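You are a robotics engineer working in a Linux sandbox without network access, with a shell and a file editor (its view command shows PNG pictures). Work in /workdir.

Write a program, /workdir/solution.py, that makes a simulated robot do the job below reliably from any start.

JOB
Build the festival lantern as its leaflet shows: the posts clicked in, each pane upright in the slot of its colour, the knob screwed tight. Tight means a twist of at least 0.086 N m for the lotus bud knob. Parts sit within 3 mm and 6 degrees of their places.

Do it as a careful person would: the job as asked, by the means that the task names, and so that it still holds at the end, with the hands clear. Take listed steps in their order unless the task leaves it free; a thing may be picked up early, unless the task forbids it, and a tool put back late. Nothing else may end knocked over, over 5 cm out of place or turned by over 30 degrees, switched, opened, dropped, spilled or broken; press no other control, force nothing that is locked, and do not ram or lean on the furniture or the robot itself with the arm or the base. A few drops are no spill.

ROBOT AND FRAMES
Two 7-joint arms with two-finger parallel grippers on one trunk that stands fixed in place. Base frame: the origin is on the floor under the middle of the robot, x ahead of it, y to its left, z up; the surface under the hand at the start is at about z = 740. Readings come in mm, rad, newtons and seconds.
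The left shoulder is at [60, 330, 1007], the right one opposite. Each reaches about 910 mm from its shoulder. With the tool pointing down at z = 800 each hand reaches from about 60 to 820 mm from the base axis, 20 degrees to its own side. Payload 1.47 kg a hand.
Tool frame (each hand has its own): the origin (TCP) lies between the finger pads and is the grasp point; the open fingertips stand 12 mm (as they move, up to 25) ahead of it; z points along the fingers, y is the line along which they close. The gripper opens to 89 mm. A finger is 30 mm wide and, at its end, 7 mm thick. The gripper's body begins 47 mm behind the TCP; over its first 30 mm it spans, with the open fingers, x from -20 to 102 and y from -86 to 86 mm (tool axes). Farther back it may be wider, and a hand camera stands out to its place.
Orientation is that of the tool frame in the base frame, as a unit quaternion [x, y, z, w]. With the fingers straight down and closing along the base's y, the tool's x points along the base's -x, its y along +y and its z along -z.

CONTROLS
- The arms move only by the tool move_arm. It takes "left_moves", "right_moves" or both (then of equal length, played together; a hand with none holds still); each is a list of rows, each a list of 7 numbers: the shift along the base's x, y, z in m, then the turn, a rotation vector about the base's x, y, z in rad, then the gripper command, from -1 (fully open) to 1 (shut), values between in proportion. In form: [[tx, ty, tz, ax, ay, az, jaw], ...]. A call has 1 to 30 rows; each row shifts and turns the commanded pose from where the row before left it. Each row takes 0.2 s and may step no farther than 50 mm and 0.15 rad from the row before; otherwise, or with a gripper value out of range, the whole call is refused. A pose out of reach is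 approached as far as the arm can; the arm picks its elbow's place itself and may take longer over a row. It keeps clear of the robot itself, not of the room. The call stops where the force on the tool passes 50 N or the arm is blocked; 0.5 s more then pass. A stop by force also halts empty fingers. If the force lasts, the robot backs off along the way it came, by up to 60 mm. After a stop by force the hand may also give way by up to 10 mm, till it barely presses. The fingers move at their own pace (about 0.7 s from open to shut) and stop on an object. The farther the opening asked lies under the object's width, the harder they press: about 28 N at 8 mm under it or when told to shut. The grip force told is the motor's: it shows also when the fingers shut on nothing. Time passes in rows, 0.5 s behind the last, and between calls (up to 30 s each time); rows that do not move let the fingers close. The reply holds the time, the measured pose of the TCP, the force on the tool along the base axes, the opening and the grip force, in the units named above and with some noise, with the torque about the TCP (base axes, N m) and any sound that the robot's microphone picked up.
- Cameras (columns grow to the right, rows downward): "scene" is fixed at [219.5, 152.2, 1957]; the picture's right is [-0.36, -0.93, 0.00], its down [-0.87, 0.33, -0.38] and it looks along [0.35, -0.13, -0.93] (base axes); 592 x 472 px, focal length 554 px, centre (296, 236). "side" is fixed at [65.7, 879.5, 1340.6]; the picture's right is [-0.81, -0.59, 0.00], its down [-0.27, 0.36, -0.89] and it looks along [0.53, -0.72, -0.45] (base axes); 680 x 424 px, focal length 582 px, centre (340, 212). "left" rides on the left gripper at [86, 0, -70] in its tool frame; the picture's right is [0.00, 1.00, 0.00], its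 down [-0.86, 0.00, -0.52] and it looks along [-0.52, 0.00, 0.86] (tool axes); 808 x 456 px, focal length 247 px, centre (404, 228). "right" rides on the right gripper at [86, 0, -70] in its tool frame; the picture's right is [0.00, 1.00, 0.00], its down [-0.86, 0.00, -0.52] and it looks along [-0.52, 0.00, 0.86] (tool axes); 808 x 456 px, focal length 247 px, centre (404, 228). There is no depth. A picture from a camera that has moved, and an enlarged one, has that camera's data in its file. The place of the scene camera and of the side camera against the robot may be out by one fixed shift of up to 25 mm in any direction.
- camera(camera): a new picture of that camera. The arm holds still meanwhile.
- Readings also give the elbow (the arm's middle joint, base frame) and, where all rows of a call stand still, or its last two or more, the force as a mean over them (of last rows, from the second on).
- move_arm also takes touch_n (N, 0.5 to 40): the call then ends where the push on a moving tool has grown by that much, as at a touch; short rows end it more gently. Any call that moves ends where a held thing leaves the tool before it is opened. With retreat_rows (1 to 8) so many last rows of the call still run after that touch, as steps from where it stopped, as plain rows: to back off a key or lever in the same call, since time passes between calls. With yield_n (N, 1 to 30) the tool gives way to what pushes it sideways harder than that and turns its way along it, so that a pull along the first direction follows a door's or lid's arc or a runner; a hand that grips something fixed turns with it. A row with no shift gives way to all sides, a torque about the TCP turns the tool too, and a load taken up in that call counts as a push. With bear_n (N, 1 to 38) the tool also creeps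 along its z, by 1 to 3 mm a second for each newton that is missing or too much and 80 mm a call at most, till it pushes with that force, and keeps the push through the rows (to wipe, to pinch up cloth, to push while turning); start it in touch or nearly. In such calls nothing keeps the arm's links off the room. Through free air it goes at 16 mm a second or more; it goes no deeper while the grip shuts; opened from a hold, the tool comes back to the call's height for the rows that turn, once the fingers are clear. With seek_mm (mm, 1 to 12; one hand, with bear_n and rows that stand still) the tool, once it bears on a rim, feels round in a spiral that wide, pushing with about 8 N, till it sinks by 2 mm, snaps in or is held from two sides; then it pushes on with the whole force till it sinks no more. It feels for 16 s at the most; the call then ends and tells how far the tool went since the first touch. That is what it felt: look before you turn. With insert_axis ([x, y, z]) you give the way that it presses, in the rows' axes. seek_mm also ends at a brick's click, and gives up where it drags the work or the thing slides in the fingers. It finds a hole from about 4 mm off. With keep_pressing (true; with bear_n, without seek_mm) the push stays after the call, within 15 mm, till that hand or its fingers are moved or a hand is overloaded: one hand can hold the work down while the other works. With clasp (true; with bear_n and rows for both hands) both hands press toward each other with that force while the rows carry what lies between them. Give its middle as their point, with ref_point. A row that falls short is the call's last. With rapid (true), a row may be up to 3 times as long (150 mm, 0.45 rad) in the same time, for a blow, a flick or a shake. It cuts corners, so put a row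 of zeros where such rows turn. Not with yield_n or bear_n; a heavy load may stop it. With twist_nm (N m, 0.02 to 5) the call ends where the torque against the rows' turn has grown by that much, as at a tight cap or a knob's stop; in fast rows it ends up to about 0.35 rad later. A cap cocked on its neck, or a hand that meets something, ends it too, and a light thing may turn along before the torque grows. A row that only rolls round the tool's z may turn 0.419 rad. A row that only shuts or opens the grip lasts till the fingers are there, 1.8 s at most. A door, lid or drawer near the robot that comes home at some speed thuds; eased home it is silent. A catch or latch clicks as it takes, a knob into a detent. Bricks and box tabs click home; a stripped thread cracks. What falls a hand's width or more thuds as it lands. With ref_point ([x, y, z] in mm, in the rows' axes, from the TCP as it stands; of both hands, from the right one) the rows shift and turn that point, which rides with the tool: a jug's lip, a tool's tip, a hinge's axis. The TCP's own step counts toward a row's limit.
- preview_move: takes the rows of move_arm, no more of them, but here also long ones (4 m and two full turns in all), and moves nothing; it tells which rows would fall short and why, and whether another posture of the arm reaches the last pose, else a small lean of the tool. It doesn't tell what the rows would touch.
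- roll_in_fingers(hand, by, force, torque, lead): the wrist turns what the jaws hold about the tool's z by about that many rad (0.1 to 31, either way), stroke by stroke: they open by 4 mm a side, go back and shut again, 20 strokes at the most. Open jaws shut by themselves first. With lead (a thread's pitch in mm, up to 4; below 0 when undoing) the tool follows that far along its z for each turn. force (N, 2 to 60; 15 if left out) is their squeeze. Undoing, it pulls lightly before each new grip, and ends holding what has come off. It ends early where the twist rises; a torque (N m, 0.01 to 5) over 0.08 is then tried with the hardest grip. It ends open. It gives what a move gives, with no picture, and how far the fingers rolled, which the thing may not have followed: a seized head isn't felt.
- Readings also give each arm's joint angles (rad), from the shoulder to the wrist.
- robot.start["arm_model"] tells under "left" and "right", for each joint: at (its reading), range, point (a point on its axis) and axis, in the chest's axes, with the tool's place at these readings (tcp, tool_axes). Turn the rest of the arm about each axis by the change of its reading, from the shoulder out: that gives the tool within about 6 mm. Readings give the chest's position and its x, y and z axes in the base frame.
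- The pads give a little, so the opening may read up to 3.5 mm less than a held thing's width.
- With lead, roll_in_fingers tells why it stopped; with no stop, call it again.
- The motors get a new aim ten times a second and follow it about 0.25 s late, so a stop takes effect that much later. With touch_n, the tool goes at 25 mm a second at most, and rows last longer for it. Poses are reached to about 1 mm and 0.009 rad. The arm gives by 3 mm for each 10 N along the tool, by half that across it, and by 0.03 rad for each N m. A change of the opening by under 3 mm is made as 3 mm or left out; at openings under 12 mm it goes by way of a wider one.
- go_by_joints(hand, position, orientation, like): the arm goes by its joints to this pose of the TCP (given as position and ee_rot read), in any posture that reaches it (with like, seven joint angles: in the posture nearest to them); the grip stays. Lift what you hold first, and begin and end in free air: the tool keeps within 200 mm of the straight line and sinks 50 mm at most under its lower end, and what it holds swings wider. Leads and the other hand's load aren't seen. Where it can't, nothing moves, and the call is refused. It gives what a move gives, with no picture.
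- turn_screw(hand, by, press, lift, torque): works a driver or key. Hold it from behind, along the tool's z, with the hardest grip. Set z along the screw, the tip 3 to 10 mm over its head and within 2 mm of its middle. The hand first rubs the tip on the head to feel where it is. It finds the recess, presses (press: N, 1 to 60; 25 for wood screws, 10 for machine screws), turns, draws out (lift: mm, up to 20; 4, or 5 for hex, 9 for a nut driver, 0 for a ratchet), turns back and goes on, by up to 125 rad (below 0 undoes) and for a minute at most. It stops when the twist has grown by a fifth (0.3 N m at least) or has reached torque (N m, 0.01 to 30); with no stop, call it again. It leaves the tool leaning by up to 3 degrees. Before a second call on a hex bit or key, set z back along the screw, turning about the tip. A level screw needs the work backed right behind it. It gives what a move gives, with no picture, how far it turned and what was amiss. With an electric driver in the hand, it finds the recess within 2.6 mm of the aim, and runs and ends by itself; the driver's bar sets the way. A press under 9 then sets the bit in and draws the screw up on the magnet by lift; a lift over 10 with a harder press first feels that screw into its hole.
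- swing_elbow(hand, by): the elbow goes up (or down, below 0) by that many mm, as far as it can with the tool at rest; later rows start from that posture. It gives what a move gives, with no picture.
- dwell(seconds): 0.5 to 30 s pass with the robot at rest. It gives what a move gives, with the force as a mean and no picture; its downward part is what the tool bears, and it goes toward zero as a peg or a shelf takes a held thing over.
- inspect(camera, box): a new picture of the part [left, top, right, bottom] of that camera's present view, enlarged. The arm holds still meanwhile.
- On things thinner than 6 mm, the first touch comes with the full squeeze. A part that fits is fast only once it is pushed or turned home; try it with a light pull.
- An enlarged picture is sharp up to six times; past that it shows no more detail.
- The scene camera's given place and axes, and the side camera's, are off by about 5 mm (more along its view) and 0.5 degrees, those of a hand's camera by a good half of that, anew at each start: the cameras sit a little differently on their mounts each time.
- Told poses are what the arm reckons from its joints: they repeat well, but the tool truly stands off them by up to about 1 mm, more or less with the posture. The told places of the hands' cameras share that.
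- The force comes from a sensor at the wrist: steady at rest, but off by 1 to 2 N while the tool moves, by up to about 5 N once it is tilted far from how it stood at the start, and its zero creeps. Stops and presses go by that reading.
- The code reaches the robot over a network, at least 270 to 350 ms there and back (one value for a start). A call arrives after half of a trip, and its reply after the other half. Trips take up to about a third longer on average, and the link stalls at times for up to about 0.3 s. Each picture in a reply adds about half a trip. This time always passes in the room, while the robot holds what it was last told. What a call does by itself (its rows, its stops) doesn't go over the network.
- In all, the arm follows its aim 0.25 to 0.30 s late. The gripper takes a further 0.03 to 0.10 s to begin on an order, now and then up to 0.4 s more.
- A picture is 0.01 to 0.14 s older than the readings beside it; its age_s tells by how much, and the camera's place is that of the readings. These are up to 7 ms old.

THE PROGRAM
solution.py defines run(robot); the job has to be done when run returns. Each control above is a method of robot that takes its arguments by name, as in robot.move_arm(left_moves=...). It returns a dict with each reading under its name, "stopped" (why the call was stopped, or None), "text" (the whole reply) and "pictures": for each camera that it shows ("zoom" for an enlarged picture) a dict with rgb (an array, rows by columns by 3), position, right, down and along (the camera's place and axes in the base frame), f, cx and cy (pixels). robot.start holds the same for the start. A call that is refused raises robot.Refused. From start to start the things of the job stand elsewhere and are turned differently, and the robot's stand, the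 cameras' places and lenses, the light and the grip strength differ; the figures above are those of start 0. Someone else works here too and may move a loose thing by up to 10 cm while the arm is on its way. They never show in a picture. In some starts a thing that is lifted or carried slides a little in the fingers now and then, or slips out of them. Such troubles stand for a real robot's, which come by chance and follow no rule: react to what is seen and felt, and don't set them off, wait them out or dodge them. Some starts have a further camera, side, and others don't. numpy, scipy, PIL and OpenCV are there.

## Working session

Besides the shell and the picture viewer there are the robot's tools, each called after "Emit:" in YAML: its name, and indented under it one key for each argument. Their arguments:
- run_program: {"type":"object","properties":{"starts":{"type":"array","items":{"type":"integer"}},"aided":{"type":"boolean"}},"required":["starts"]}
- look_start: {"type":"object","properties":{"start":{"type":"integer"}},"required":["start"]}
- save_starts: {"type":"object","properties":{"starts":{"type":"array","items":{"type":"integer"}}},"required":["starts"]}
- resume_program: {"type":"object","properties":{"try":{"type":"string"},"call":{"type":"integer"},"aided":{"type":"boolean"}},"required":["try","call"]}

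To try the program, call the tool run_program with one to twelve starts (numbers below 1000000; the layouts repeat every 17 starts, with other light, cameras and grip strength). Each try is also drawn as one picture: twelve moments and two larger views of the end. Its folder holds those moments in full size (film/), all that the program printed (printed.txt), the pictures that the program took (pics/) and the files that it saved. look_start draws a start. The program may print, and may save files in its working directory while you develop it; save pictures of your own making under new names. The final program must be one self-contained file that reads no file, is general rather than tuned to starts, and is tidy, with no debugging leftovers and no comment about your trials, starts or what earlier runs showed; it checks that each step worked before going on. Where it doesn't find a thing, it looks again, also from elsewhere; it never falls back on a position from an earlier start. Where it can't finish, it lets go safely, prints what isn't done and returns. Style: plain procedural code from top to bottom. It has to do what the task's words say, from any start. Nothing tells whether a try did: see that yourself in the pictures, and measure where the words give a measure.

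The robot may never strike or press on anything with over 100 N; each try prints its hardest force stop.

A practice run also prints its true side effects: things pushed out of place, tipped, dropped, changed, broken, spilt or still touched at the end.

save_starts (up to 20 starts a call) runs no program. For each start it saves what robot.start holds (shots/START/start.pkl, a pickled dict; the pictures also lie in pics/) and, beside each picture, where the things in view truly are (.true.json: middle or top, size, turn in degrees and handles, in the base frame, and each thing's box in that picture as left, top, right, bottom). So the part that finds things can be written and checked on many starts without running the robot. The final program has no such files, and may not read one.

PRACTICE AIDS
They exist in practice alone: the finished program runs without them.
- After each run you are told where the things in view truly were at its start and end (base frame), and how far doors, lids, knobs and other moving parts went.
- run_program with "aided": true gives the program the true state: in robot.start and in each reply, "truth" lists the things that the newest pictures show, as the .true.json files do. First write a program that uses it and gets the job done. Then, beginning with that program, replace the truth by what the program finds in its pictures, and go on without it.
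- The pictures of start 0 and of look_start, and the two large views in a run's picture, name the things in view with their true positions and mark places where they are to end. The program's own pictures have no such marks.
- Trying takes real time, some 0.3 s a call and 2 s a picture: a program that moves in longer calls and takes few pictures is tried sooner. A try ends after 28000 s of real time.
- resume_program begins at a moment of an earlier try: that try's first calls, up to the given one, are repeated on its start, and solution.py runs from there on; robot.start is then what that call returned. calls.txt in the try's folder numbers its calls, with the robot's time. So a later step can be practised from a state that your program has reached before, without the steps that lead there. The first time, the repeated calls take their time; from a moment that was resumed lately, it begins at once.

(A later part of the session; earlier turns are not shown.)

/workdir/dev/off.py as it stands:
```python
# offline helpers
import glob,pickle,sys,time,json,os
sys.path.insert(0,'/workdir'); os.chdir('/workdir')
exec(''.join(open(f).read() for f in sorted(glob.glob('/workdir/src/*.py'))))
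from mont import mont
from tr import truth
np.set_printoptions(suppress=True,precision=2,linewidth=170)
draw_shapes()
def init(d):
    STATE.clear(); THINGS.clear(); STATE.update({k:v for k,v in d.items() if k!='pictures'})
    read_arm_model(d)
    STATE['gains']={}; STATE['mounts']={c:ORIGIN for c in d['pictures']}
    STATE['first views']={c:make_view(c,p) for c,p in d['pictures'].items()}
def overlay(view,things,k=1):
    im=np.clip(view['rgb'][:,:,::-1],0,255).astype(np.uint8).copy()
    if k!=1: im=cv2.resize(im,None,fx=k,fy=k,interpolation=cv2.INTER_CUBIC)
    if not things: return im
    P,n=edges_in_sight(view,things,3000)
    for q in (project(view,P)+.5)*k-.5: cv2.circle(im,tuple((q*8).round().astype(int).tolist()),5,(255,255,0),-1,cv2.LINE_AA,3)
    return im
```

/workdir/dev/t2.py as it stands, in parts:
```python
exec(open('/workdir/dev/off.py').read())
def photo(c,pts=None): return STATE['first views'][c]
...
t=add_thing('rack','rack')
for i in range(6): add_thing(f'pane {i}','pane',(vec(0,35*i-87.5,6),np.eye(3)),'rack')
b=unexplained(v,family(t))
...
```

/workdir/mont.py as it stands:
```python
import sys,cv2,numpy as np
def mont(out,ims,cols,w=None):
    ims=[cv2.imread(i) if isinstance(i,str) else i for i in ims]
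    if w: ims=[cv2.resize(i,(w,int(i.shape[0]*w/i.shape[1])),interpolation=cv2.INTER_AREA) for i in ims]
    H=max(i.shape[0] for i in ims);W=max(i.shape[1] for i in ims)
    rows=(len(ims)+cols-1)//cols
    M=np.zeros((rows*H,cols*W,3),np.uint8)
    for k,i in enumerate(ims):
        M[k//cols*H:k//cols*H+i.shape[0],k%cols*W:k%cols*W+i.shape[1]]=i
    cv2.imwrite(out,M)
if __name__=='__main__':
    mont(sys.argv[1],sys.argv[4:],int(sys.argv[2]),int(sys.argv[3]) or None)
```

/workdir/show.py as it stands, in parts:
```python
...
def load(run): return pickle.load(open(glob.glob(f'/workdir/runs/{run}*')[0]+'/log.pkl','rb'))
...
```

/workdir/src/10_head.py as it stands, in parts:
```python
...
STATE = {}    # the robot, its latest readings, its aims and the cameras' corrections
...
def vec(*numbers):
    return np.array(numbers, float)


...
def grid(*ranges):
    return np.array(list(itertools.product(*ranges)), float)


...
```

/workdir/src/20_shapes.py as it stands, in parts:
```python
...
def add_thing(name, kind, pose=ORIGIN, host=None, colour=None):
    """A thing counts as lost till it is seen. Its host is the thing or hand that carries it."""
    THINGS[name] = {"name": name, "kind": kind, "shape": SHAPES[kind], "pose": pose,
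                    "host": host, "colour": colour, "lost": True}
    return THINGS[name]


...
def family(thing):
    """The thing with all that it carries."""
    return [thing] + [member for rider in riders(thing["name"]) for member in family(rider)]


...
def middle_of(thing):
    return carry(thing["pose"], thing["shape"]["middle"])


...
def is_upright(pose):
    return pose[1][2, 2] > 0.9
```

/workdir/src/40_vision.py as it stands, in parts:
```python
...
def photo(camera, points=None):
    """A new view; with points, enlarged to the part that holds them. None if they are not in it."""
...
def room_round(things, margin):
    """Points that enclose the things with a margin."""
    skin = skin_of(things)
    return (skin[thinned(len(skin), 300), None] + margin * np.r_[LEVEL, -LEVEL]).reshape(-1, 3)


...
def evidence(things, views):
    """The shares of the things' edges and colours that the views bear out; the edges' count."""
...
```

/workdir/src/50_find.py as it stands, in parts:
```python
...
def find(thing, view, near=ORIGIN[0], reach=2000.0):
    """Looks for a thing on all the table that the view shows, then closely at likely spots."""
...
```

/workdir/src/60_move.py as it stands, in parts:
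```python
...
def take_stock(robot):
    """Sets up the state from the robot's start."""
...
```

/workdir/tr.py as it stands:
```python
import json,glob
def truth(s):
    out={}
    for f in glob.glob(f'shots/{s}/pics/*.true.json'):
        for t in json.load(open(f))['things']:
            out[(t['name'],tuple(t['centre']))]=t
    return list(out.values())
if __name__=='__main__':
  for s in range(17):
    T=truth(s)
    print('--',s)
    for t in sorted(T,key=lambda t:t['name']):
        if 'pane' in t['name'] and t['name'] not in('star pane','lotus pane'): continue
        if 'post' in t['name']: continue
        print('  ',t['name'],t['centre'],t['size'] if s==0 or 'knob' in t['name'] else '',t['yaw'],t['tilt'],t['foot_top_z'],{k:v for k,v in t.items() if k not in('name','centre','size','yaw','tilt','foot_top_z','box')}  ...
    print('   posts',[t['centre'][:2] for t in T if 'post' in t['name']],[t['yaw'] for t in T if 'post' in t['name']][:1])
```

Emit:
run_program:
  starts: [0,1,2,3,4,5,6,7,8]
  aided: true

```text
start 0: the program ran to its end; ended at 14 s after 15 calls; force stops 0; side effects: none; picture: runs/006_start0/film.png
truly, at the start (base frame, mm): lantern base middle [665.0, -49.0, 756.0], turned -99.0 degrees; lantern lamp middle [495.0, -113.0, 790.0], turned -7.0 degrees; shadow drum middle [849.0, -13.0, 768.0], turned -159.0 degrees; carp pane middle [695.0, -237.0, 805.0], turned -85.0 degrees; star pane middle [800.0, -228.0, 805.0], turned -85.0 degrees; lotus pane middle [626.0, -243.0, 805.0], turned -85.0 degrees; moon pane middle [730.0, -234.0, 805.0], turned -85.0 degrees; hare pane middle [661.0, -240.0, 805.0], turned -85.0 degrees; drum pane middle [765.0, -231.0, 805.0], turned -85.0 degrees; top frame middle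 [579.0, 365.0, 772.0], turned 167.0 degrees; lantern roof middle [574.0, -524.0, 762.0], turned 31.0 degrees; lantern post middle [598.0, 175.0, 813.0], turned -79.0 degrees; lantern post middle [638.0, 183.0, 813.0], turned -79.0 degrees; lantern post middle [677.0, 191.0, 813.0], turned -79.0 degrees; lantern post middle [606.0, 136.0, 813.0], turned -79.0 degrees; lantern post middle [646.0, 144.0, 813.0], turned -79.0 degrees
truly, at the end (base frame, mm): lantern base middle [665.0, -49.0, 756.0], turned -99.0 degrees; lantern lamp middle [495.0, -113.0, 790.0], turned -7.0 degrees; shadow drum middle [849.0, -13.0, 768.0], turned -159.0 degrees; carp pane middle [695.0, -237.0, 805.0], turned -85.0 degrees; star pane middle [800.0, -228.0, 805.0], turned -85.0 degrees; lotus pane middle [626.0, -243.0, 805.0], turned -85.0 degrees; moon pane middle [730.0, -234.0, 805.0], turned -85.0 degrees; hare pane middle [661.0, -240.0, 805.0], turned -85.0 degrees; drum pane middle [765.0, -231.0, 805.0], turned -85.0 degrees; top frame middle [579.0, 365.0, 772.0], turned 167.0 degrees; lantern roof middle [574.0, -524.0, 762.0], turned 31.0 degrees; lantern post middle [598.0, 175.0, 813.0], turned -79.0 degrees; lantern post middle [638.0, 183.0, 813.0], turned -79.0 degrees; lantern post middle [677.0, 191.0, 813.0], turned -79.0 degrees; lantern post middle [606.0, 136.0, 813.0], turned -79.0 degrees; lantern post middle [646.0, 144.0, 813.0], turned -79.0 degrees
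left True [-0.714, -0.401, -0.014, 2.138, -0.002, 1.401, -0.03] [[-0.73 -0.4   0.    2.14  0.    1.4  -0.03]] 4.2
right True [-0.71, -0.398, -0.012, 2.136, -0.005, 1.401, -0.021] [[-0.73 -0.4  -0.    2.14 -0.    1.4  -0.03]] 8.0

start 1: the program ran to its end; ended at 15 s after 15 calls; force stops 0; side effects: none; picture: runs/006_start1/film.png
truly, at the start (base frame, mm): lantern base middle [612.0, -111.0, 756.0], turned -78.0 degrees; lantern lamp middle [783.0, -28.0, 790.0], turned 53.0 degrees; shadow drum middle [887.0, -209.0, 768.0], turned 171.0 degrees; carp pane middle [664.0, -299.0, 805.0], turned -91.0 degrees; star pane middle [769.0, -300.0, 805.0], turned -91.0 degrees; lotus pane middle [594.0, -298.0, 805.0], turned -91.0 degrees; moon pane middle [699.0, -300.0, 805.0], turned -91.0 degrees; hare pane middle [629.0, -299.0, 805.0], turned -91.0 degrees; drum pane middle [734.0, -300.0, 805.0], turned -91.0 degrees; top frame middle [616.0, 284.0, 772.0], turned -106.0 degrees; lantern roof middle [674.0, -514.0, 762.0], turned 21.0 degrees; lantern post middle [593.0, 101.0, 813.0], turned -95.0 degrees; lantern post middle [633.0, 98.0, 813.0], turned -95.0 degrees; lantern post middle [673.0, 95.0, 813.0], turned -95.0 degrees; lantern post middle [590.0, 62.0, 813.0], turned -95.0 degrees; lantern post middle [629.0, 58.0, 813.0], turned -95.0 degrees
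truly, at the end (base frame, mm): lantern base middle [612.0, -111.0, 756.0], turned -78.0 degrees; lantern lamp middle [783.0, -28.0, 790.0], turned 53.0 degrees; shadow drum middle [887.0, -209.0, 768.0], turned 171.0 degrees; carp pane middle [664.0, -299.0, 805.0], turned -91.0 degrees; star pane middle [769.0, -300.0, 805.0], turned -91.0 degrees; lotus pane middle [594.0, -298.0, 805.0], turned -91.0 degrees; moon pane middle [699.0, -300.0, 805.0], turned -91.0 degrees; hare pane middle [629.0, -299.0, 805.0], turned -91.0 degrees; drum pane middle [734.0, -300.0, 805.0], turned -91.0 degrees; top frame middle [616.0, 284.0, 772.0], turned -106.0 degrees; lantern roof middle [674.0, -514.0, 762.0], turned 21.0 degrees; lantern post middle [593.0, 101.0, 813.0], turned -95.0 degrees; lantern post middle [633.0, 98.0, 813.0], turned -95.0 degrees; lantern post middle [673.0, 95.0, 813.0], turned -95.0 degrees; lantern post middle [590.0, 62.0, 813.0], turned -95.0 degrees; lantern post middle [629.0, 58.0, 813.0], turned -95.0 degrees
left True [-0.719, -0.398, -0.007, 2.135, -0.002, 1.405, -0.023] [[-0.73 -0.4   0.    2.14  0.    1.4  -0.03]] 4.4
right True [-0.728, -0.398, 0.0, 2.135, 0.0, 1.405, -0.023] [[-0.73 -0.4  -0.    2.14 -0.    1.4  -0.03]] 8.2

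start 2: the program ran to its end; ended at 16 s after 15 calls; force stops 0; side effects: none; picture: runs/006_start2/film.png
truly, at the start (base frame, mm): lantern base middle [527.0, -4.0, 756.0], turned 175.0 degrees; lantern lamp middle [723.0, -84.0, 790.0], turned 30.0 degrees; shadow drum middle [851.0, -113.0, 768.0], turned -71.0 degrees; carp pane middle [643.0, -163.0, 805.0], turned -92.0 degrees; star pane middle [748.0, -167.0, 805.0], turned -92.0 degrees; lotus pane middle [573.0, -160.0, 805.0], turned -92.0 degrees; moon pane middle [678.0, -164.0, 805.0], turned -92.0 degrees; hare pane middle [608.0, -161.0, 805.0], turned -92.0 degrees; drum pane middle [713.0, -166.0, 805.0], turned -92.0 degrees; top frame middle [524.0, 340.0, 772.0], turned 171.0 degrees; lantern roof middle [635.0, -391.0, 762.0], turned -34.0 degrees; lantern post middle [610.0, 205.0, 813.0], turned -90.0 degrees; lantern post middle [650.0, 205.0, 813.0], turned -90.0 degrees; lantern post middle [690.0, 205.0, 813.0], turned -90.0 degrees; lantern post middle [610.0, 165.0, 813.0], turned -90.0 degrees; lantern post middle [650.0, 165.0, 813.0], turned -90.0 degrees
truly, at the end (base frame, mm): lantern base middle [527.0, -4.0, 756.0], turned 175.0 degrees; lantern lamp middle [723.0, -84.0, 790.0], turned 30.0 degrees; shadow drum middle [851.0, -113.0, 768.0], turned -71.0 degrees; carp pane middle [643.0, -163.0, 805.0], turned -92.0 degrees; star pane middle [748.0, -167.0, 805.0], turned -92.0 degrees; lotus pane middle [573.0, -160.0, 805.0], turned -92.0 degrees; moon pane middle [678.0, -164.0, 805.0], turned -92.0 degrees; hare pane middle [608.0, -161.0, 805.0], turned -92.0 degrees; drum pane middle [713.0, -166.0, 805.0], turned -92.0 degrees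; top frame middle [524.0, 340.0, 772.0], turned 171.0 degrees; lantern roof middle [635.0, -391.0, 762.0], turned -34.0 degrees; lantern post middle [610.0, 205.0, 813.0], turned -90.0 degrees; lantern post middle [650.0, 205.0, 813.0], turned -90.0 degrees; lantern post middle [690.0, 205.0, 813.0], turned -90.0 degrees; lantern post middle [610.0, 165.0, 813.0], turned -90.0 degrees; lantern post middle [650.0, 165.0, 813.0], turned -90.0 degrees
left True [-0.716, -0.398, -0.01, 2.136, -0.002, 1.405, -0.024] [[-0.73 -0.4   0.    2.14 -0.    1.4  -0.03]] 4.6
right True [-0.719, -0.4, -0.003, 2.138, -0.003, 1.401, -0.024] [[-0.73 -0.4  -0.    2.14  0.    1.4  -0.03]] 8.3

start 3: the program ran to its end; ended at 16 s after 15 calls; force stops 0; side effects: none; picture: runs/006_start3/film.png
truly, at the start (base frame, mm): lantern base middle [620.0, -61.0, 756.0], turned 8.0 degrees; lantern lamp middle [856.0, -230.0, 790.0], turned 134.0 degrees; shadow drum middle [877.0, -326.0, 768.0], turned -79.0 degrees; carp pane middle [627.0, -233.0, 805.0], turned -93.0 degrees; star pane middle [731.0, -238.0, 805.0], turned -93.0 degrees; lotus pane middle [557.0, -230.0, 805.0], turned -93.0 degrees; moon pane middle [662.0, -234.0, 805.0], turned -93.0 degrees; hare pane middle [592.0, -231.0, 805.0], turned -93.0 degrees; drum pane middle [697.0, -236.0, 805.0], turned -93.0 degrees; top frame middle [646.0, 317.0, 772.0], turned -65.0 degrees; lantern roof middle [633.0, -424.0, 762.0], turned -14.0 degrees; lantern post middle [566.0, 158.0, 813.0], turned -91.0 degrees; lantern post middle [606.0, 157.0, 813.0], turned -91.0 degrees; lantern post middle [646.0, 156.0, 813.0], turned -91.0 degrees; lantern post middle [565.0, 118.0, 813.0], turned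 -91.0 degrees; lantern post middle [605.0, 117.0, 813.0], turned -91.0 degrees
truly, at the end (base frame, mm): lantern base middle [620.0, -61.0, 756.0], turned 8.0 degrees; lantern lamp middle [856.0, -230.0, 790.0], turned 134.0 degrees; shadow drum middle [877.0, -326.0, 768.0], turned -79.0 degrees; carp pane middle [627.0, -233.0, 805.0], turned -93.0 degrees; star pane middle [731.0, -238.0, 805.0], turned -93.0 degrees; lotus pane middle [557.0, -230.0, 805.0], turned -93.0 degrees; moon pane middle [662.0, -234.0, 805.0], turned -93.0 degrees; hare pane middle [592.0, -231.0, 805.0], turned -93.0 degrees; drum pane middle [697.0, -236.0, 805.0], turned -93.0 degrees; top frame middle [646.0, 317.0, 772.0], turned -65.0 degrees; lantern roof middle [633.0, -424.0, 762.0], turned -14.0 degrees; lantern post middle [566.0, 158.0, 813.0], turned -91.0 degrees; lantern post middle [606.0, 157.0, 813.0], turned -91.0 degrees; lantern post middle [646.0, 156.0, 813.0], turned -91.0 degrees; lantern post middle [565.0, 118.0, 813.0], turned -91.0 degrees; lantern post middle [605.0, 117.0, 813.0], turned -91.0 degrees
left True [-0.707, -0.403, -0.017, 2.14, -0.005, 1.401, -0.024] [[-0.73 -0.4   0.    2.14  0.    1.4  -0.03]] 4.5
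right True [-0.717, -0.401, -0.009, 2.142, -0.003, 1.398, -0.023] [[-0.73 -0.4  -0.    2.14 -0.    1.4  -0.03]] 8.4

start 4: the program ran to its end; ended at 15 s after 15 calls; force stops 0; side effects: none; picture: runs/006_start4/film.png
truly, at the start (base frame, mm): lantern base middle [632.0, -16.0, 756.0], turned -87.0 degrees; lantern lamp middle [487.0, -39.0, 790.0], turned -176.0 degrees; shadow drum middle [476.0, -163.0, 768.0], turned 68.0 degrees; carp pane middle [687.0, -217.0, 805.0], turned -86.0 degrees; star pane middle [792.0, -210.0, 805.0], turned -86.0 degrees; lotus pane middle [617.0, -222.0, 805.0], turned -86.0 degrees; moon pane middle [722.0, -215.0, 805.0], turned -86.0 degrees; hare pane middle [652.0, -219.0, 805.0], turned -86.0 degrees; drum pane middle [757.0, -212.0, 805.0], turned -86.0 degrees; top frame middle [642.0, 423.0, 772.0], turned -164.0 degrees; lantern roof middle [811.0, -426.0, 762.0], turned 138.0 degrees; lantern post middle [571.0, 202.0, 813.0], turned -75.0 degrees; lantern post middle [610.0, 212.0, 813.0], turned -75.0 degrees; lantern post middle [648.0, 222.0, 813.0], turned -75.0 degrees; lantern post middle [581.0, 163.0, 813.0], turned -75.0 degrees; lantern post middle [620.0, 173.0, 813.0], turned -75.0 degrees
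truly, at the end (base frame, mm): lantern base middle [632.0, -16.0, 756.0], turned -87.0 degrees; lantern lamp middle [487.0, -39.0, 790.0], turned -176.0 degrees; shadow drum middle [476.0, -163.0, 768.0], turned 68.0 degrees; carp pane middle [687.0, -217.0, 805.0], turned -86.0 degrees; star pane middle [792.0, -210.0, 805.0], turned -86.0 degrees; lotus pane middle [617.0, -222.0, 805.0], turned -86.0 degrees; moon pane middle [722.0, -215.0, 805.0], turned -86.0 degrees; hare pane middle [652.0, -219.0, 805.0], turned -86.0 degrees; drum pane middle [757.0, -212.0, 805.0], turned -86.0 degrees; top frame middle [642.0, 423.0, 772.0], turned -164.0 degrees; lantern roof middle [811.0, -426.0, 762.0], turned 138.0 degrees; lantern post middle [571.0, 202.0, 813.0], turned -75.0 degrees; lantern post middle [610.0, 212.0, 813.0], turned -75.0 degrees; lantern post middle [648.0, 222.0, 813.0], turned -75.0 degrees; lantern post middle [581.0, 163.0, 813.0], turned -75.0 degrees; lantern post middle [620.0, 173.0, 813.0], turned -75.0 degrees
left True [-0.716, -0.398, -0.009, 2.136, -0.005, 1.403, -0.019] [[-0.73 -0.4   0.    2.14 -0.    1.4  -0.03]] 4.5
right True [-0.693, -0.4, -0.026, 2.136, -0.01, 1.405, -0.016] [[-0.73 -0.4  -0.    2.14 -0.    1.4  -0.03]] 8.3

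start 5: the program ran to its end; ended at 15 s after 15 calls; force stops 0; side effects: none; picture: runs/006_start5/film.png
truly, at the start (base frame, mm): lantern base middle [663.0, -66.0, 756.0], turned -92.0 degrees; lantern lamp middle [509.0, 8.0, 790.0], turned 125.0 degrees; shadow drum middle [435.0, -8.0, 768.0], turned -173.0 degrees; carp pane middle [673.0, -240.0, 805.0], turned -90.0 degrees; star pane middle [778.0, -240.0, 805.0], turned -90.0 degrees; lotus pane middle [603.0, -240.0, 805.0], turned -90.0 degrees; moon pane middle [708.0, -240.0, 805.0], turned -90.0 degrees; hare pane middle [638.0, -240.0, 805.0], turned -90.0 degrees; drum pane middle [743.0, -240.0, 805.0], turned -90.0 degrees; top frame middle [586.0, 295.0, 772.0], turned 8.0 degrees; lantern roof middle [707.0, -480.0, 762.0], turned -57.0 degrees; lantern post middle [618.0, 136.0, 813.0], turned -99.0 degrees; lantern post middle [657.0, 130.0, 813.0], turned -99.0 degrees; lantern post middle [697.0, 123.0, 813.0], turned -99.0 degrees; lantern post middle [612.0, 96.0, 813.0], turned -99.0 degrees; lantern post middle [651.0, 90.0, 813.0], turned -99.0 degrees
truly, at the end (base frame, mm): lantern base middle [663.0, -66.0, 756.0], turned -92.0 degrees; lantern lamp middle [509.0, 8.0, 790.0], turned 125.0 degrees; shadow drum middle [435.0, -8.0, 768.0], turned -173.0 degrees; carp pane middle [673.0, -240.0, 805.0], turned -90.0 degrees; star pane middle [778.0, -240.0, 805.0], turned -90.0 degrees; lotus pane middle [603.0, -240.0, 805.0], turned -90.0 degrees; moon pane middle [708.0, -240.0, 805.0], turned -90.0 degrees; hare pane middle [638.0, -240.0, 805.0], turned -90.0 degrees; drum pane middle [743.0, -240.0, 805.0], turned -90.0 degrees; top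 frame middle [586.0, 295.0, 772.0], turned 8.0 degrees; lantern roof middle [707.0, -480.0, 762.0], turned -57.0 degrees; lantern post middle [618.0, 136.0, 813.0], turned -99.0 degrees; lantern post middle [657.0, 130.0, 813.0], turned -99.0 degrees; lantern post middle [697.0, 123.0, 813.0], turned -99.0 degrees; lantern post middle [612.0, 96.0, 813.0], turned -99.0 degrees; lantern post middle [651.0, 90.0, 813.0], turned -99.0 degrees
left True [-0.702, -0.4, -0.023, 2.138, -0.005, 1.403, -0.023] [[-0.73 -0.4   0.    2.14 -0.    1.4  -0.03]] 4.3
right True [-0.719, -0.4, -0.005, 2.136, -0.002, 1.401, -0.024] [[-0.73 -0.4  -0.    2.14  0.    1.4  -0.03]] 8.0

start 6: the program ran to its end; ended at 15 s after 15 calls; force stops 0; side effects: none; picture: runs/006_start6/film.png
truly, at the start (base frame, mm): lantern base middle [589.0, 57.0, 756.0], turned -78.0 degrees; lantern lamp middle [566.0, 324.0, 790.0], turned 18.0 degrees; shadow drum middle [776.0, -39.0, 768.0], turned 29.0 degrees; carp pane middle [600.0, -161.0, 805.0], turned -75.0 degrees; star pane middle [702.0, -134.0, 805.0], turned -75.0 degrees; lotus pane middle [532.0, -178.0, 805.0], turned -75.0 degrees; moon pane middle [634.0, -152.0, 805.0], turned -75.0 degrees; hare pane middle [566.0, -170.0, 805.0], turned -75.0 degrees; drum pane middle [668.0, -143.0, 805.0], turned -75.0 degrees; top frame middle [606.0, 500.0, 772.0], turned 131.0 degrees; lantern roof middle [717.0, -413.0, 762.0], turned -78.0 degrees; lantern post middle [637.0, 274.0, 813.0], turned -72.0 degrees; lantern post middle [675.0, 286.0, 813.0], turned -72.0 degrees; lantern post middle [713.0, 299.0, 813.0], turned -72.0 degrees; lantern post middle [649.0, 236.0, 813.0], turned -72.0 degrees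; lantern post middle [687.0, 248.0, 813.0], turned -72.0 degrees
truly, at the end (base frame, mm): lantern base middle [589.0, 57.0, 756.0], turned -78.0 degrees; lantern lamp middle [566.0, 324.0, 790.0], turned 18.0 degrees; shadow drum middle [776.0, -39.0, 768.0], turned 29.0 degrees; carp pane middle [600.0, -161.0, 805.0], turned -75.0 degrees; star pane middle [702.0, -134.0, 805.0], turned -75.0 degrees; lotus pane middle [532.0, -178.0, 805.0], turned -75.0 degrees; moon pane middle [634.0, -152.0, 805.0], turned -75.0 degrees; hare pane middle [566.0, -170.0, 805.0], turned -75.0 degrees; drum pane middle [668.0, -143.0, 805.0], turned -75.0 degrees; top frame middle [606.0, 500.0, 772.0], turned 131.0 degrees; lantern roof middle [717.0, -413.0, 762.0], turned -78.0 degrees; lantern post middle [637.0, 274.0, 813.0], turned -72.0 degrees; lantern post middle [675.0, 286.0, 813.0], turned -72.0 degrees; lantern post middle [713.0, 299.0, 813.0], turned -72.0 degrees; lantern post middle [649.0, 236.0, 813.0], turned -72.0 degrees; lantern post middle [687.0, 248.0, 813.0], turned -72.0 degrees
left True [-0.724, -0.403, -0.003, 2.142, 0.0, 1.4, -0.028] [[-0.73 -0.4   0.    2.14  0.    1.4  -0.03]] 4.5
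right True [-0.709, -0.403, -0.014, 2.14, -0.007, 1.4, -0.024] [[-0.73 -0.4  -0.    2.14 -0.    1.4  -0.03]] 8.3

start 7: the program ran to its end; ended at 15 s after 15 calls; force stops 0; side effects: none; picture: runs/006_start7/film.png
truly, at the start (base frame, mm): lantern base middle [611.0, 42.0, 756.0], turned -78.0 degrees; lantern lamp middle [805.0, 9.0, 790.0], turned -93.0 degrees; shadow drum middle [922.0, -167.0, 768.0], turned -81.0 degrees; carp pane middle [642.0, -181.0, 805.0], turned -78.0 degrees; star pane middle [745.0, -160.0, 805.0], turned -78.0 degrees; lotus pane middle [574.0, -195.0, 805.0], turned -78.0 degrees; moon pane middle [677.0, -174.0, 805.0], turned -78.0 degrees; hare pane middle [608.0, -188.0, 805.0], turned -78.0 degrees; drum pane middle [711.0, -167.0, 805.0], turned -78.0 degrees; top frame middle [716.0, 426.0, 772.0], turned 89.0 degrees; lantern roof middle [676.0, -402.0, 762.0], turned 16.0 degrees; lantern post middle [674.0, 246.0, 813.0], turned -86.0 degrees; lantern post middle [714.0, 249.0, 813.0], turned -86.0 degrees; lantern post middle [754.0, 252.0, 813.0], turned -86.0 degrees; lantern post middle [677.0, 206.0, 813.0], turned -86.0 degrees; lantern post middle [717.0, 209.0, 813.0], turned -86.0 degrees
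truly, at the end (base frame, mm): lantern base middle [611.0, 42.0, 756.0], turned -78.0 degrees; lantern lamp middle [805.0, 9.0, 790.0], turned -93.0 degrees; shadow drum middle [922.0, -167.0, 768.0], turned -81.0 degrees; carp pane middle [642.0, -181.0, 805.0], turned -78.0 degrees; star pane middle [745.0, -160.0, 805.0], turned -78.0 degrees; lotus pane middle [574.0, -195.0, 805.0], turned -78.0 degrees; moon pane middle [677.0, -174.0, 805.0], turned -78.0 degrees; hare pane middle [608.0, -188.0, 805.0], turned -78.0 degrees; drum pane middle [711.0, -167.0, 805.0], turned -78.0 degrees; top frame middle [716.0, 426.0, 772.0], turned 89.0 degrees; lantern roof middle [676.0, -402.0, 762.0], turned 16.0 degrees; lantern post middle [674.0, 246.0, 813.0], turned -86.0 degrees; lantern post middle [714.0, 249.0, 813.0], turned -86.0 degrees; lantern post middle [754.0, 252.0, 813.0], turned -86.0 degrees; lantern post middle [677.0, 206.0, 813.0], turned -86.0 degrees; lantern post middle [717.0, 209.0, 813.0], turned -86.0 degrees
left True [-0.707, -0.403, -0.014, 2.14, -0.007, 1.4, -0.021] [[-0.73 -0.4  -0.    2.14 -0.    1.4  -0.03]] 4.1
right True [-0.717, -0.398, -0.007, 2.136, -0.003, 1.405, -0.023] [[-0.73 -0.4  -0.    2.14 -0.    1.4  -0.03]] 8.0

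start 8: the program ran to its end; ended at 15 s after 15 calls; force stops 0; side effects: none; picture: runs/006_start8/film.png
truly, at the start (base frame, mm): lantern base middle [520.0, -6.0, 756.0], turned 91.0 degrees; lantern lamp middle [564.0, 185.0, 790.0], turned 84.0 degrees; shadow drum middle [835.0, -47.0, 768.0], turned -59.0 degrees; carp pane middle [633.0, -184.0, 805.0], turned -86.0 degrees; star pane middle [738.0, -177.0, 805.0], turned -86.0 degrees; lotus pane middle [563.0, -188.0, 805.0], turned -86.0 degrees; moon pane middle [668.0, -182.0, 805.0], turned -86.0 degrees; hare pane middle [598.0, -186.0, 805.0], turned -86.0 degrees; drum pane middle [703.0, -179.0, 805.0], turned -86.0 degrees; top frame middle [712.0, 349.0, 772.0], turned -86.0 degrees; lantern roof middle [754.0, -395.0, 762.0], turned 27.0 degrees; lantern post middle [704.0, 194.0, 813.0], turned -115.0 degrees; lantern post middle [740.0, 177.0, 813.0], turned -115.0 degrees; lantern post middle [776.0, 159.0, 813.0], turned -115.0 degrees; lantern post middle [687.0, 158.0, 813.0], turned -115.0 degrees; lantern post middle [723.0, 141.0, 813.0], turned -115.0 degrees
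truly, at the end (base frame, mm): lantern base middle [520.0, -6.0, 756.0], turned 91.0 degrees; lantern lamp middle [564.0, 185.0, 790.0], turned 84.0 degrees; shadow drum middle [835.0, -47.0, 768.0], turned -59.0 degrees; carp pane middle [633.0, -184.0, 805.0], turned -86.0 degrees; star pane middle [738.0, -177.0, 805.0], turned -86.0 degrees; lotus pane middle [563.0, -188.0, 805.0], turned -86.0 degrees; moon pane middle [668.0, -182.0, 805.0], turned -86.0 degrees; hare pane middle [598.0, -186.0, 805.0], turned -86.0 degrees; drum pane middle [703.0, -179.0, 805.0], turned -86.0 degrees; top frame middle [712.0, 349.0, 772.0], turned -86.0 degrees; lantern roof middle [754.0, -395.0, 762.0], turned 27.0 degrees; lantern post middle [704.0, 194.0, 813.0], turned -115.0 degrees; lantern post middle [740.0, 177.0, 813.0], turned -115.0 degrees; lantern post middle [776.0, 159.0, 813.0], turned -115.0 degrees; lantern post middle [687.0, 158.0, 813.0], turned -115.0 degrees; lantern post middle [723.0, 141.0, 813.0], turned -115.0 degrees
left True [-0.709, -0.396, -0.014, 2.135, -0.005, 1.405, -0.023] [[-0.73 -0.4   0.    2.14  0.    1.4  -0.03]] 4.5
right True [-0.723, -0.4, -0.007, 2.14, 0.002, 1.401, -0.026] [[-0.73 -0.4  -0.    2.14  0.    1.4  -0.03]] 8.5
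```

```bash
cd /workdir; mkdir -p data; for s in 0 1 2 3 4 5 6 7 8; do cp runs/006_start$s/parked.pkl data/parked$s.pkl; done
cat >> dev/off.py <<'E'
class Still:
    """a robot that stands parked; zooms are cut from saved tiles"""
    def __init__(s,d):
        s.start=d; s.d=d
        for t in d['tiles']: t['rgb']=cv2.imdecode(t['rgb'],1)
    def camera(s,camera): return {'pictures':{camera:s.d['pictures'][camera]}}
    def inspect(s,camera,box):
        p=dict(s.d['pictures'][camera]); H,W=p['rgb'].shape[:2]; k=min(W/(box[2]-box[0]),H/(box[3]-box[1]))
        z=dict(p,f=p['f']*k,cx=(p['cx']-box[0])*k,cy=(p['cy']-box[1])*k); size=(round((box[2]-box[0])*k),round((box[3]-box[1])*k)); out=np.zeros((size[1],size[0],3),np.uint8)
        for t in [p]+(s.d['tiles'] if camera=='scene' else []):
            a=z['f']/t['f']; M=np.array([[a,0,z['cx']-.5-a*(t['cx']-.5)],[0,a,z['cy']-.5-a*(t['cy']-.5)]])
            cv2.warpAffine(t['rgb'],M,size,out,cv2.INTER_LINEAR,cv2.BORDER_TRANSPARENT)
        z['rgb']=out; return {'pictures':{'zoom':z}}
E
cat > dev/t1.py <<'E'
exec(open('/workdir/dev/off.py').read())
ims=[]
for s in eval(sys.argv[1]):
    take_stock(Still(pickle.load(open(f'data/parked{s}.pkl','rb')))); v=STATE['first views']['scene']; T={t['name'].split()[-1] if 'pane' not in t['name'] else t['name']:t for t in truth(s)}
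    out=[];t0=time.time();off=np.zeros(2)
    for k in ('leaflet','base','roof','frame','rack','block','drum','lamp','knob'):
        t=add_thing(k,k)
        if k=='rack':
            for i in range(6): add_thing(f'pane {i}','pane',(vec(0,35*i-87.5,6),np.eye(3)),'rack')
        if k=='block':
            for i,q in enumerate(grid((-40,0,40),(-20,20),[5])): add_thing(f'post {i}','post',(q,np.eye(3)),'block')
        ok=find(t,v); z=photo('scene',room_round(family(t),10)) if ok else None
        e=evidence(family(t),[z]) if ok else (0,0); d=middle_of(t)[:2]
        if k in T:
            d=d-T[k]['centre'][:2]
            if k=='base': off=d.copy()
        if k!='base': d-=off
        out.append(f"{k}{'' if ok else '!!'}{'' if is_upright(t['pose']) else 'L'} {d.round().astype(int).tolist()} {e[0]:.2f} {e[1]:.2f}")
        if ok and k in sys.argv[2:]: ims.append(cv2.resize(overlay(z,family(t)),None,fx=400/max(z['rgb'].shape),fy=400/max(z['rgb'].shape),interpolation=cv2.INTER_AREA))
    print(s,round(time.time()-t0),'|'.join(out).replace(', ',',').replace(' 0.',' .'),flush=True)
if ims: mont('v/a.png',ims,5)
E
python3 dev/t1.py "range(0,9,2)" leaflet rack drum knob > /tmp/a & python3 dev/t1.py "range(1,9,2)" >/tmp/b; wait; sort -n /tmp/a /tmp/b
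```

```text
0 9 leaflet [807,307] .19 .71|base [-4,-3] .59 .63|roof [1,1] .28 .73|frame [-1,-1] .51 .47|rack [716,-236] .70 .59|block [644,164] .68 .58|drum!! [-845,16] .00 .00|lamp [4,-2] .46 .55|knobL [405,46] .80 .82
1 11 leaflet [904,193] .63 .62|base [2,11] .52 .75|roof [-9,1] .23 .73|frame [-8,0] .45 .31|rack [678,-303] .52 .55|block [630,81] .62 .63|drum!! [-889,198] .00 .00|lamp!! [-785,17] .00 .00|knob!! [-2,-11] .00 .00
2 9 leaflet [836,289] .34 .75|base [-1,-4] .62 .62|roof [-2,-1] .46 .78|frame [2,1] .54 .45|rack [663,-162] .57 .61|block [653,189] .48 .58|drum [6,2] .70 .33|lamp [4,3] .56 .56|knob [497,159] .53 .73
3 10 leaflet [924,258] .56 .61|base [-6,2] .54 .68|roof [-2,-5] .43 .78|frame [3,8] .33 .49|rack [645,-235] .64 .47|block [607,143] .54 .61|drum!! [-871,324] .00 .00|lamp [8,-5] .51 .60|knobL [786,78] .30 .83
4 9 leaflet [916,298] .45 .62|base [10,1] .65 .71|roof [-6,1] .47 .76|frame [0,-1] .51 .45|rack [737,-215] .57 .48|block [612,195] .42 .52|drum!! [-486,162] .00 .00|lamp [-5,1] .46 .54|knobL [500,34] .85 .83
5 9 leaflet [934,236] .23 .62|base [11,1] .59 .67|roof [-5,-1] .47 .78|frame [-4,0] .53 .36|rack [686,-241] .53 .50|block [652,113] .61 .58|drum!! [-446,7] .00 .00|lamp [-4,2] .47 .65|knobL [737,248] .83 .80
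6 10 leaflet [927,311] .55 .64|base [8,7] .45 .67|roof [-1,3] .28 .81|frame [0,0] .44 .43|rack [617,-157] .58 .33|block [683,271] .51 .63|drum!! [-784,32] .00 .00|lamp [0,5] .42 .52|knobL [761,66] .88 .83
7 8 leaflet [933,261] .18 .74|base [-14,-3] .50 .63|roof [5,1] .49 .78|frame [-1,4] .59 .36|rack [668,-177] .66 .49|block [721,235] .54 .57|drum [11,5] .67 .31|lamp [8,3] .42 .56|knobL [498,307] .85 .85
8 10 leaflet [914,357] .30 .72|base [-1,-4] .53 .58|roof [-2,5] .24 .72|frame [-2,1] .45 .42|rack [654,-184] .44 .51|block [735,161] .39 .55|drum!! [-834,51] .00 .00|lamp [4,2] .37 .52|knob!! [1,4] .00 .00
```

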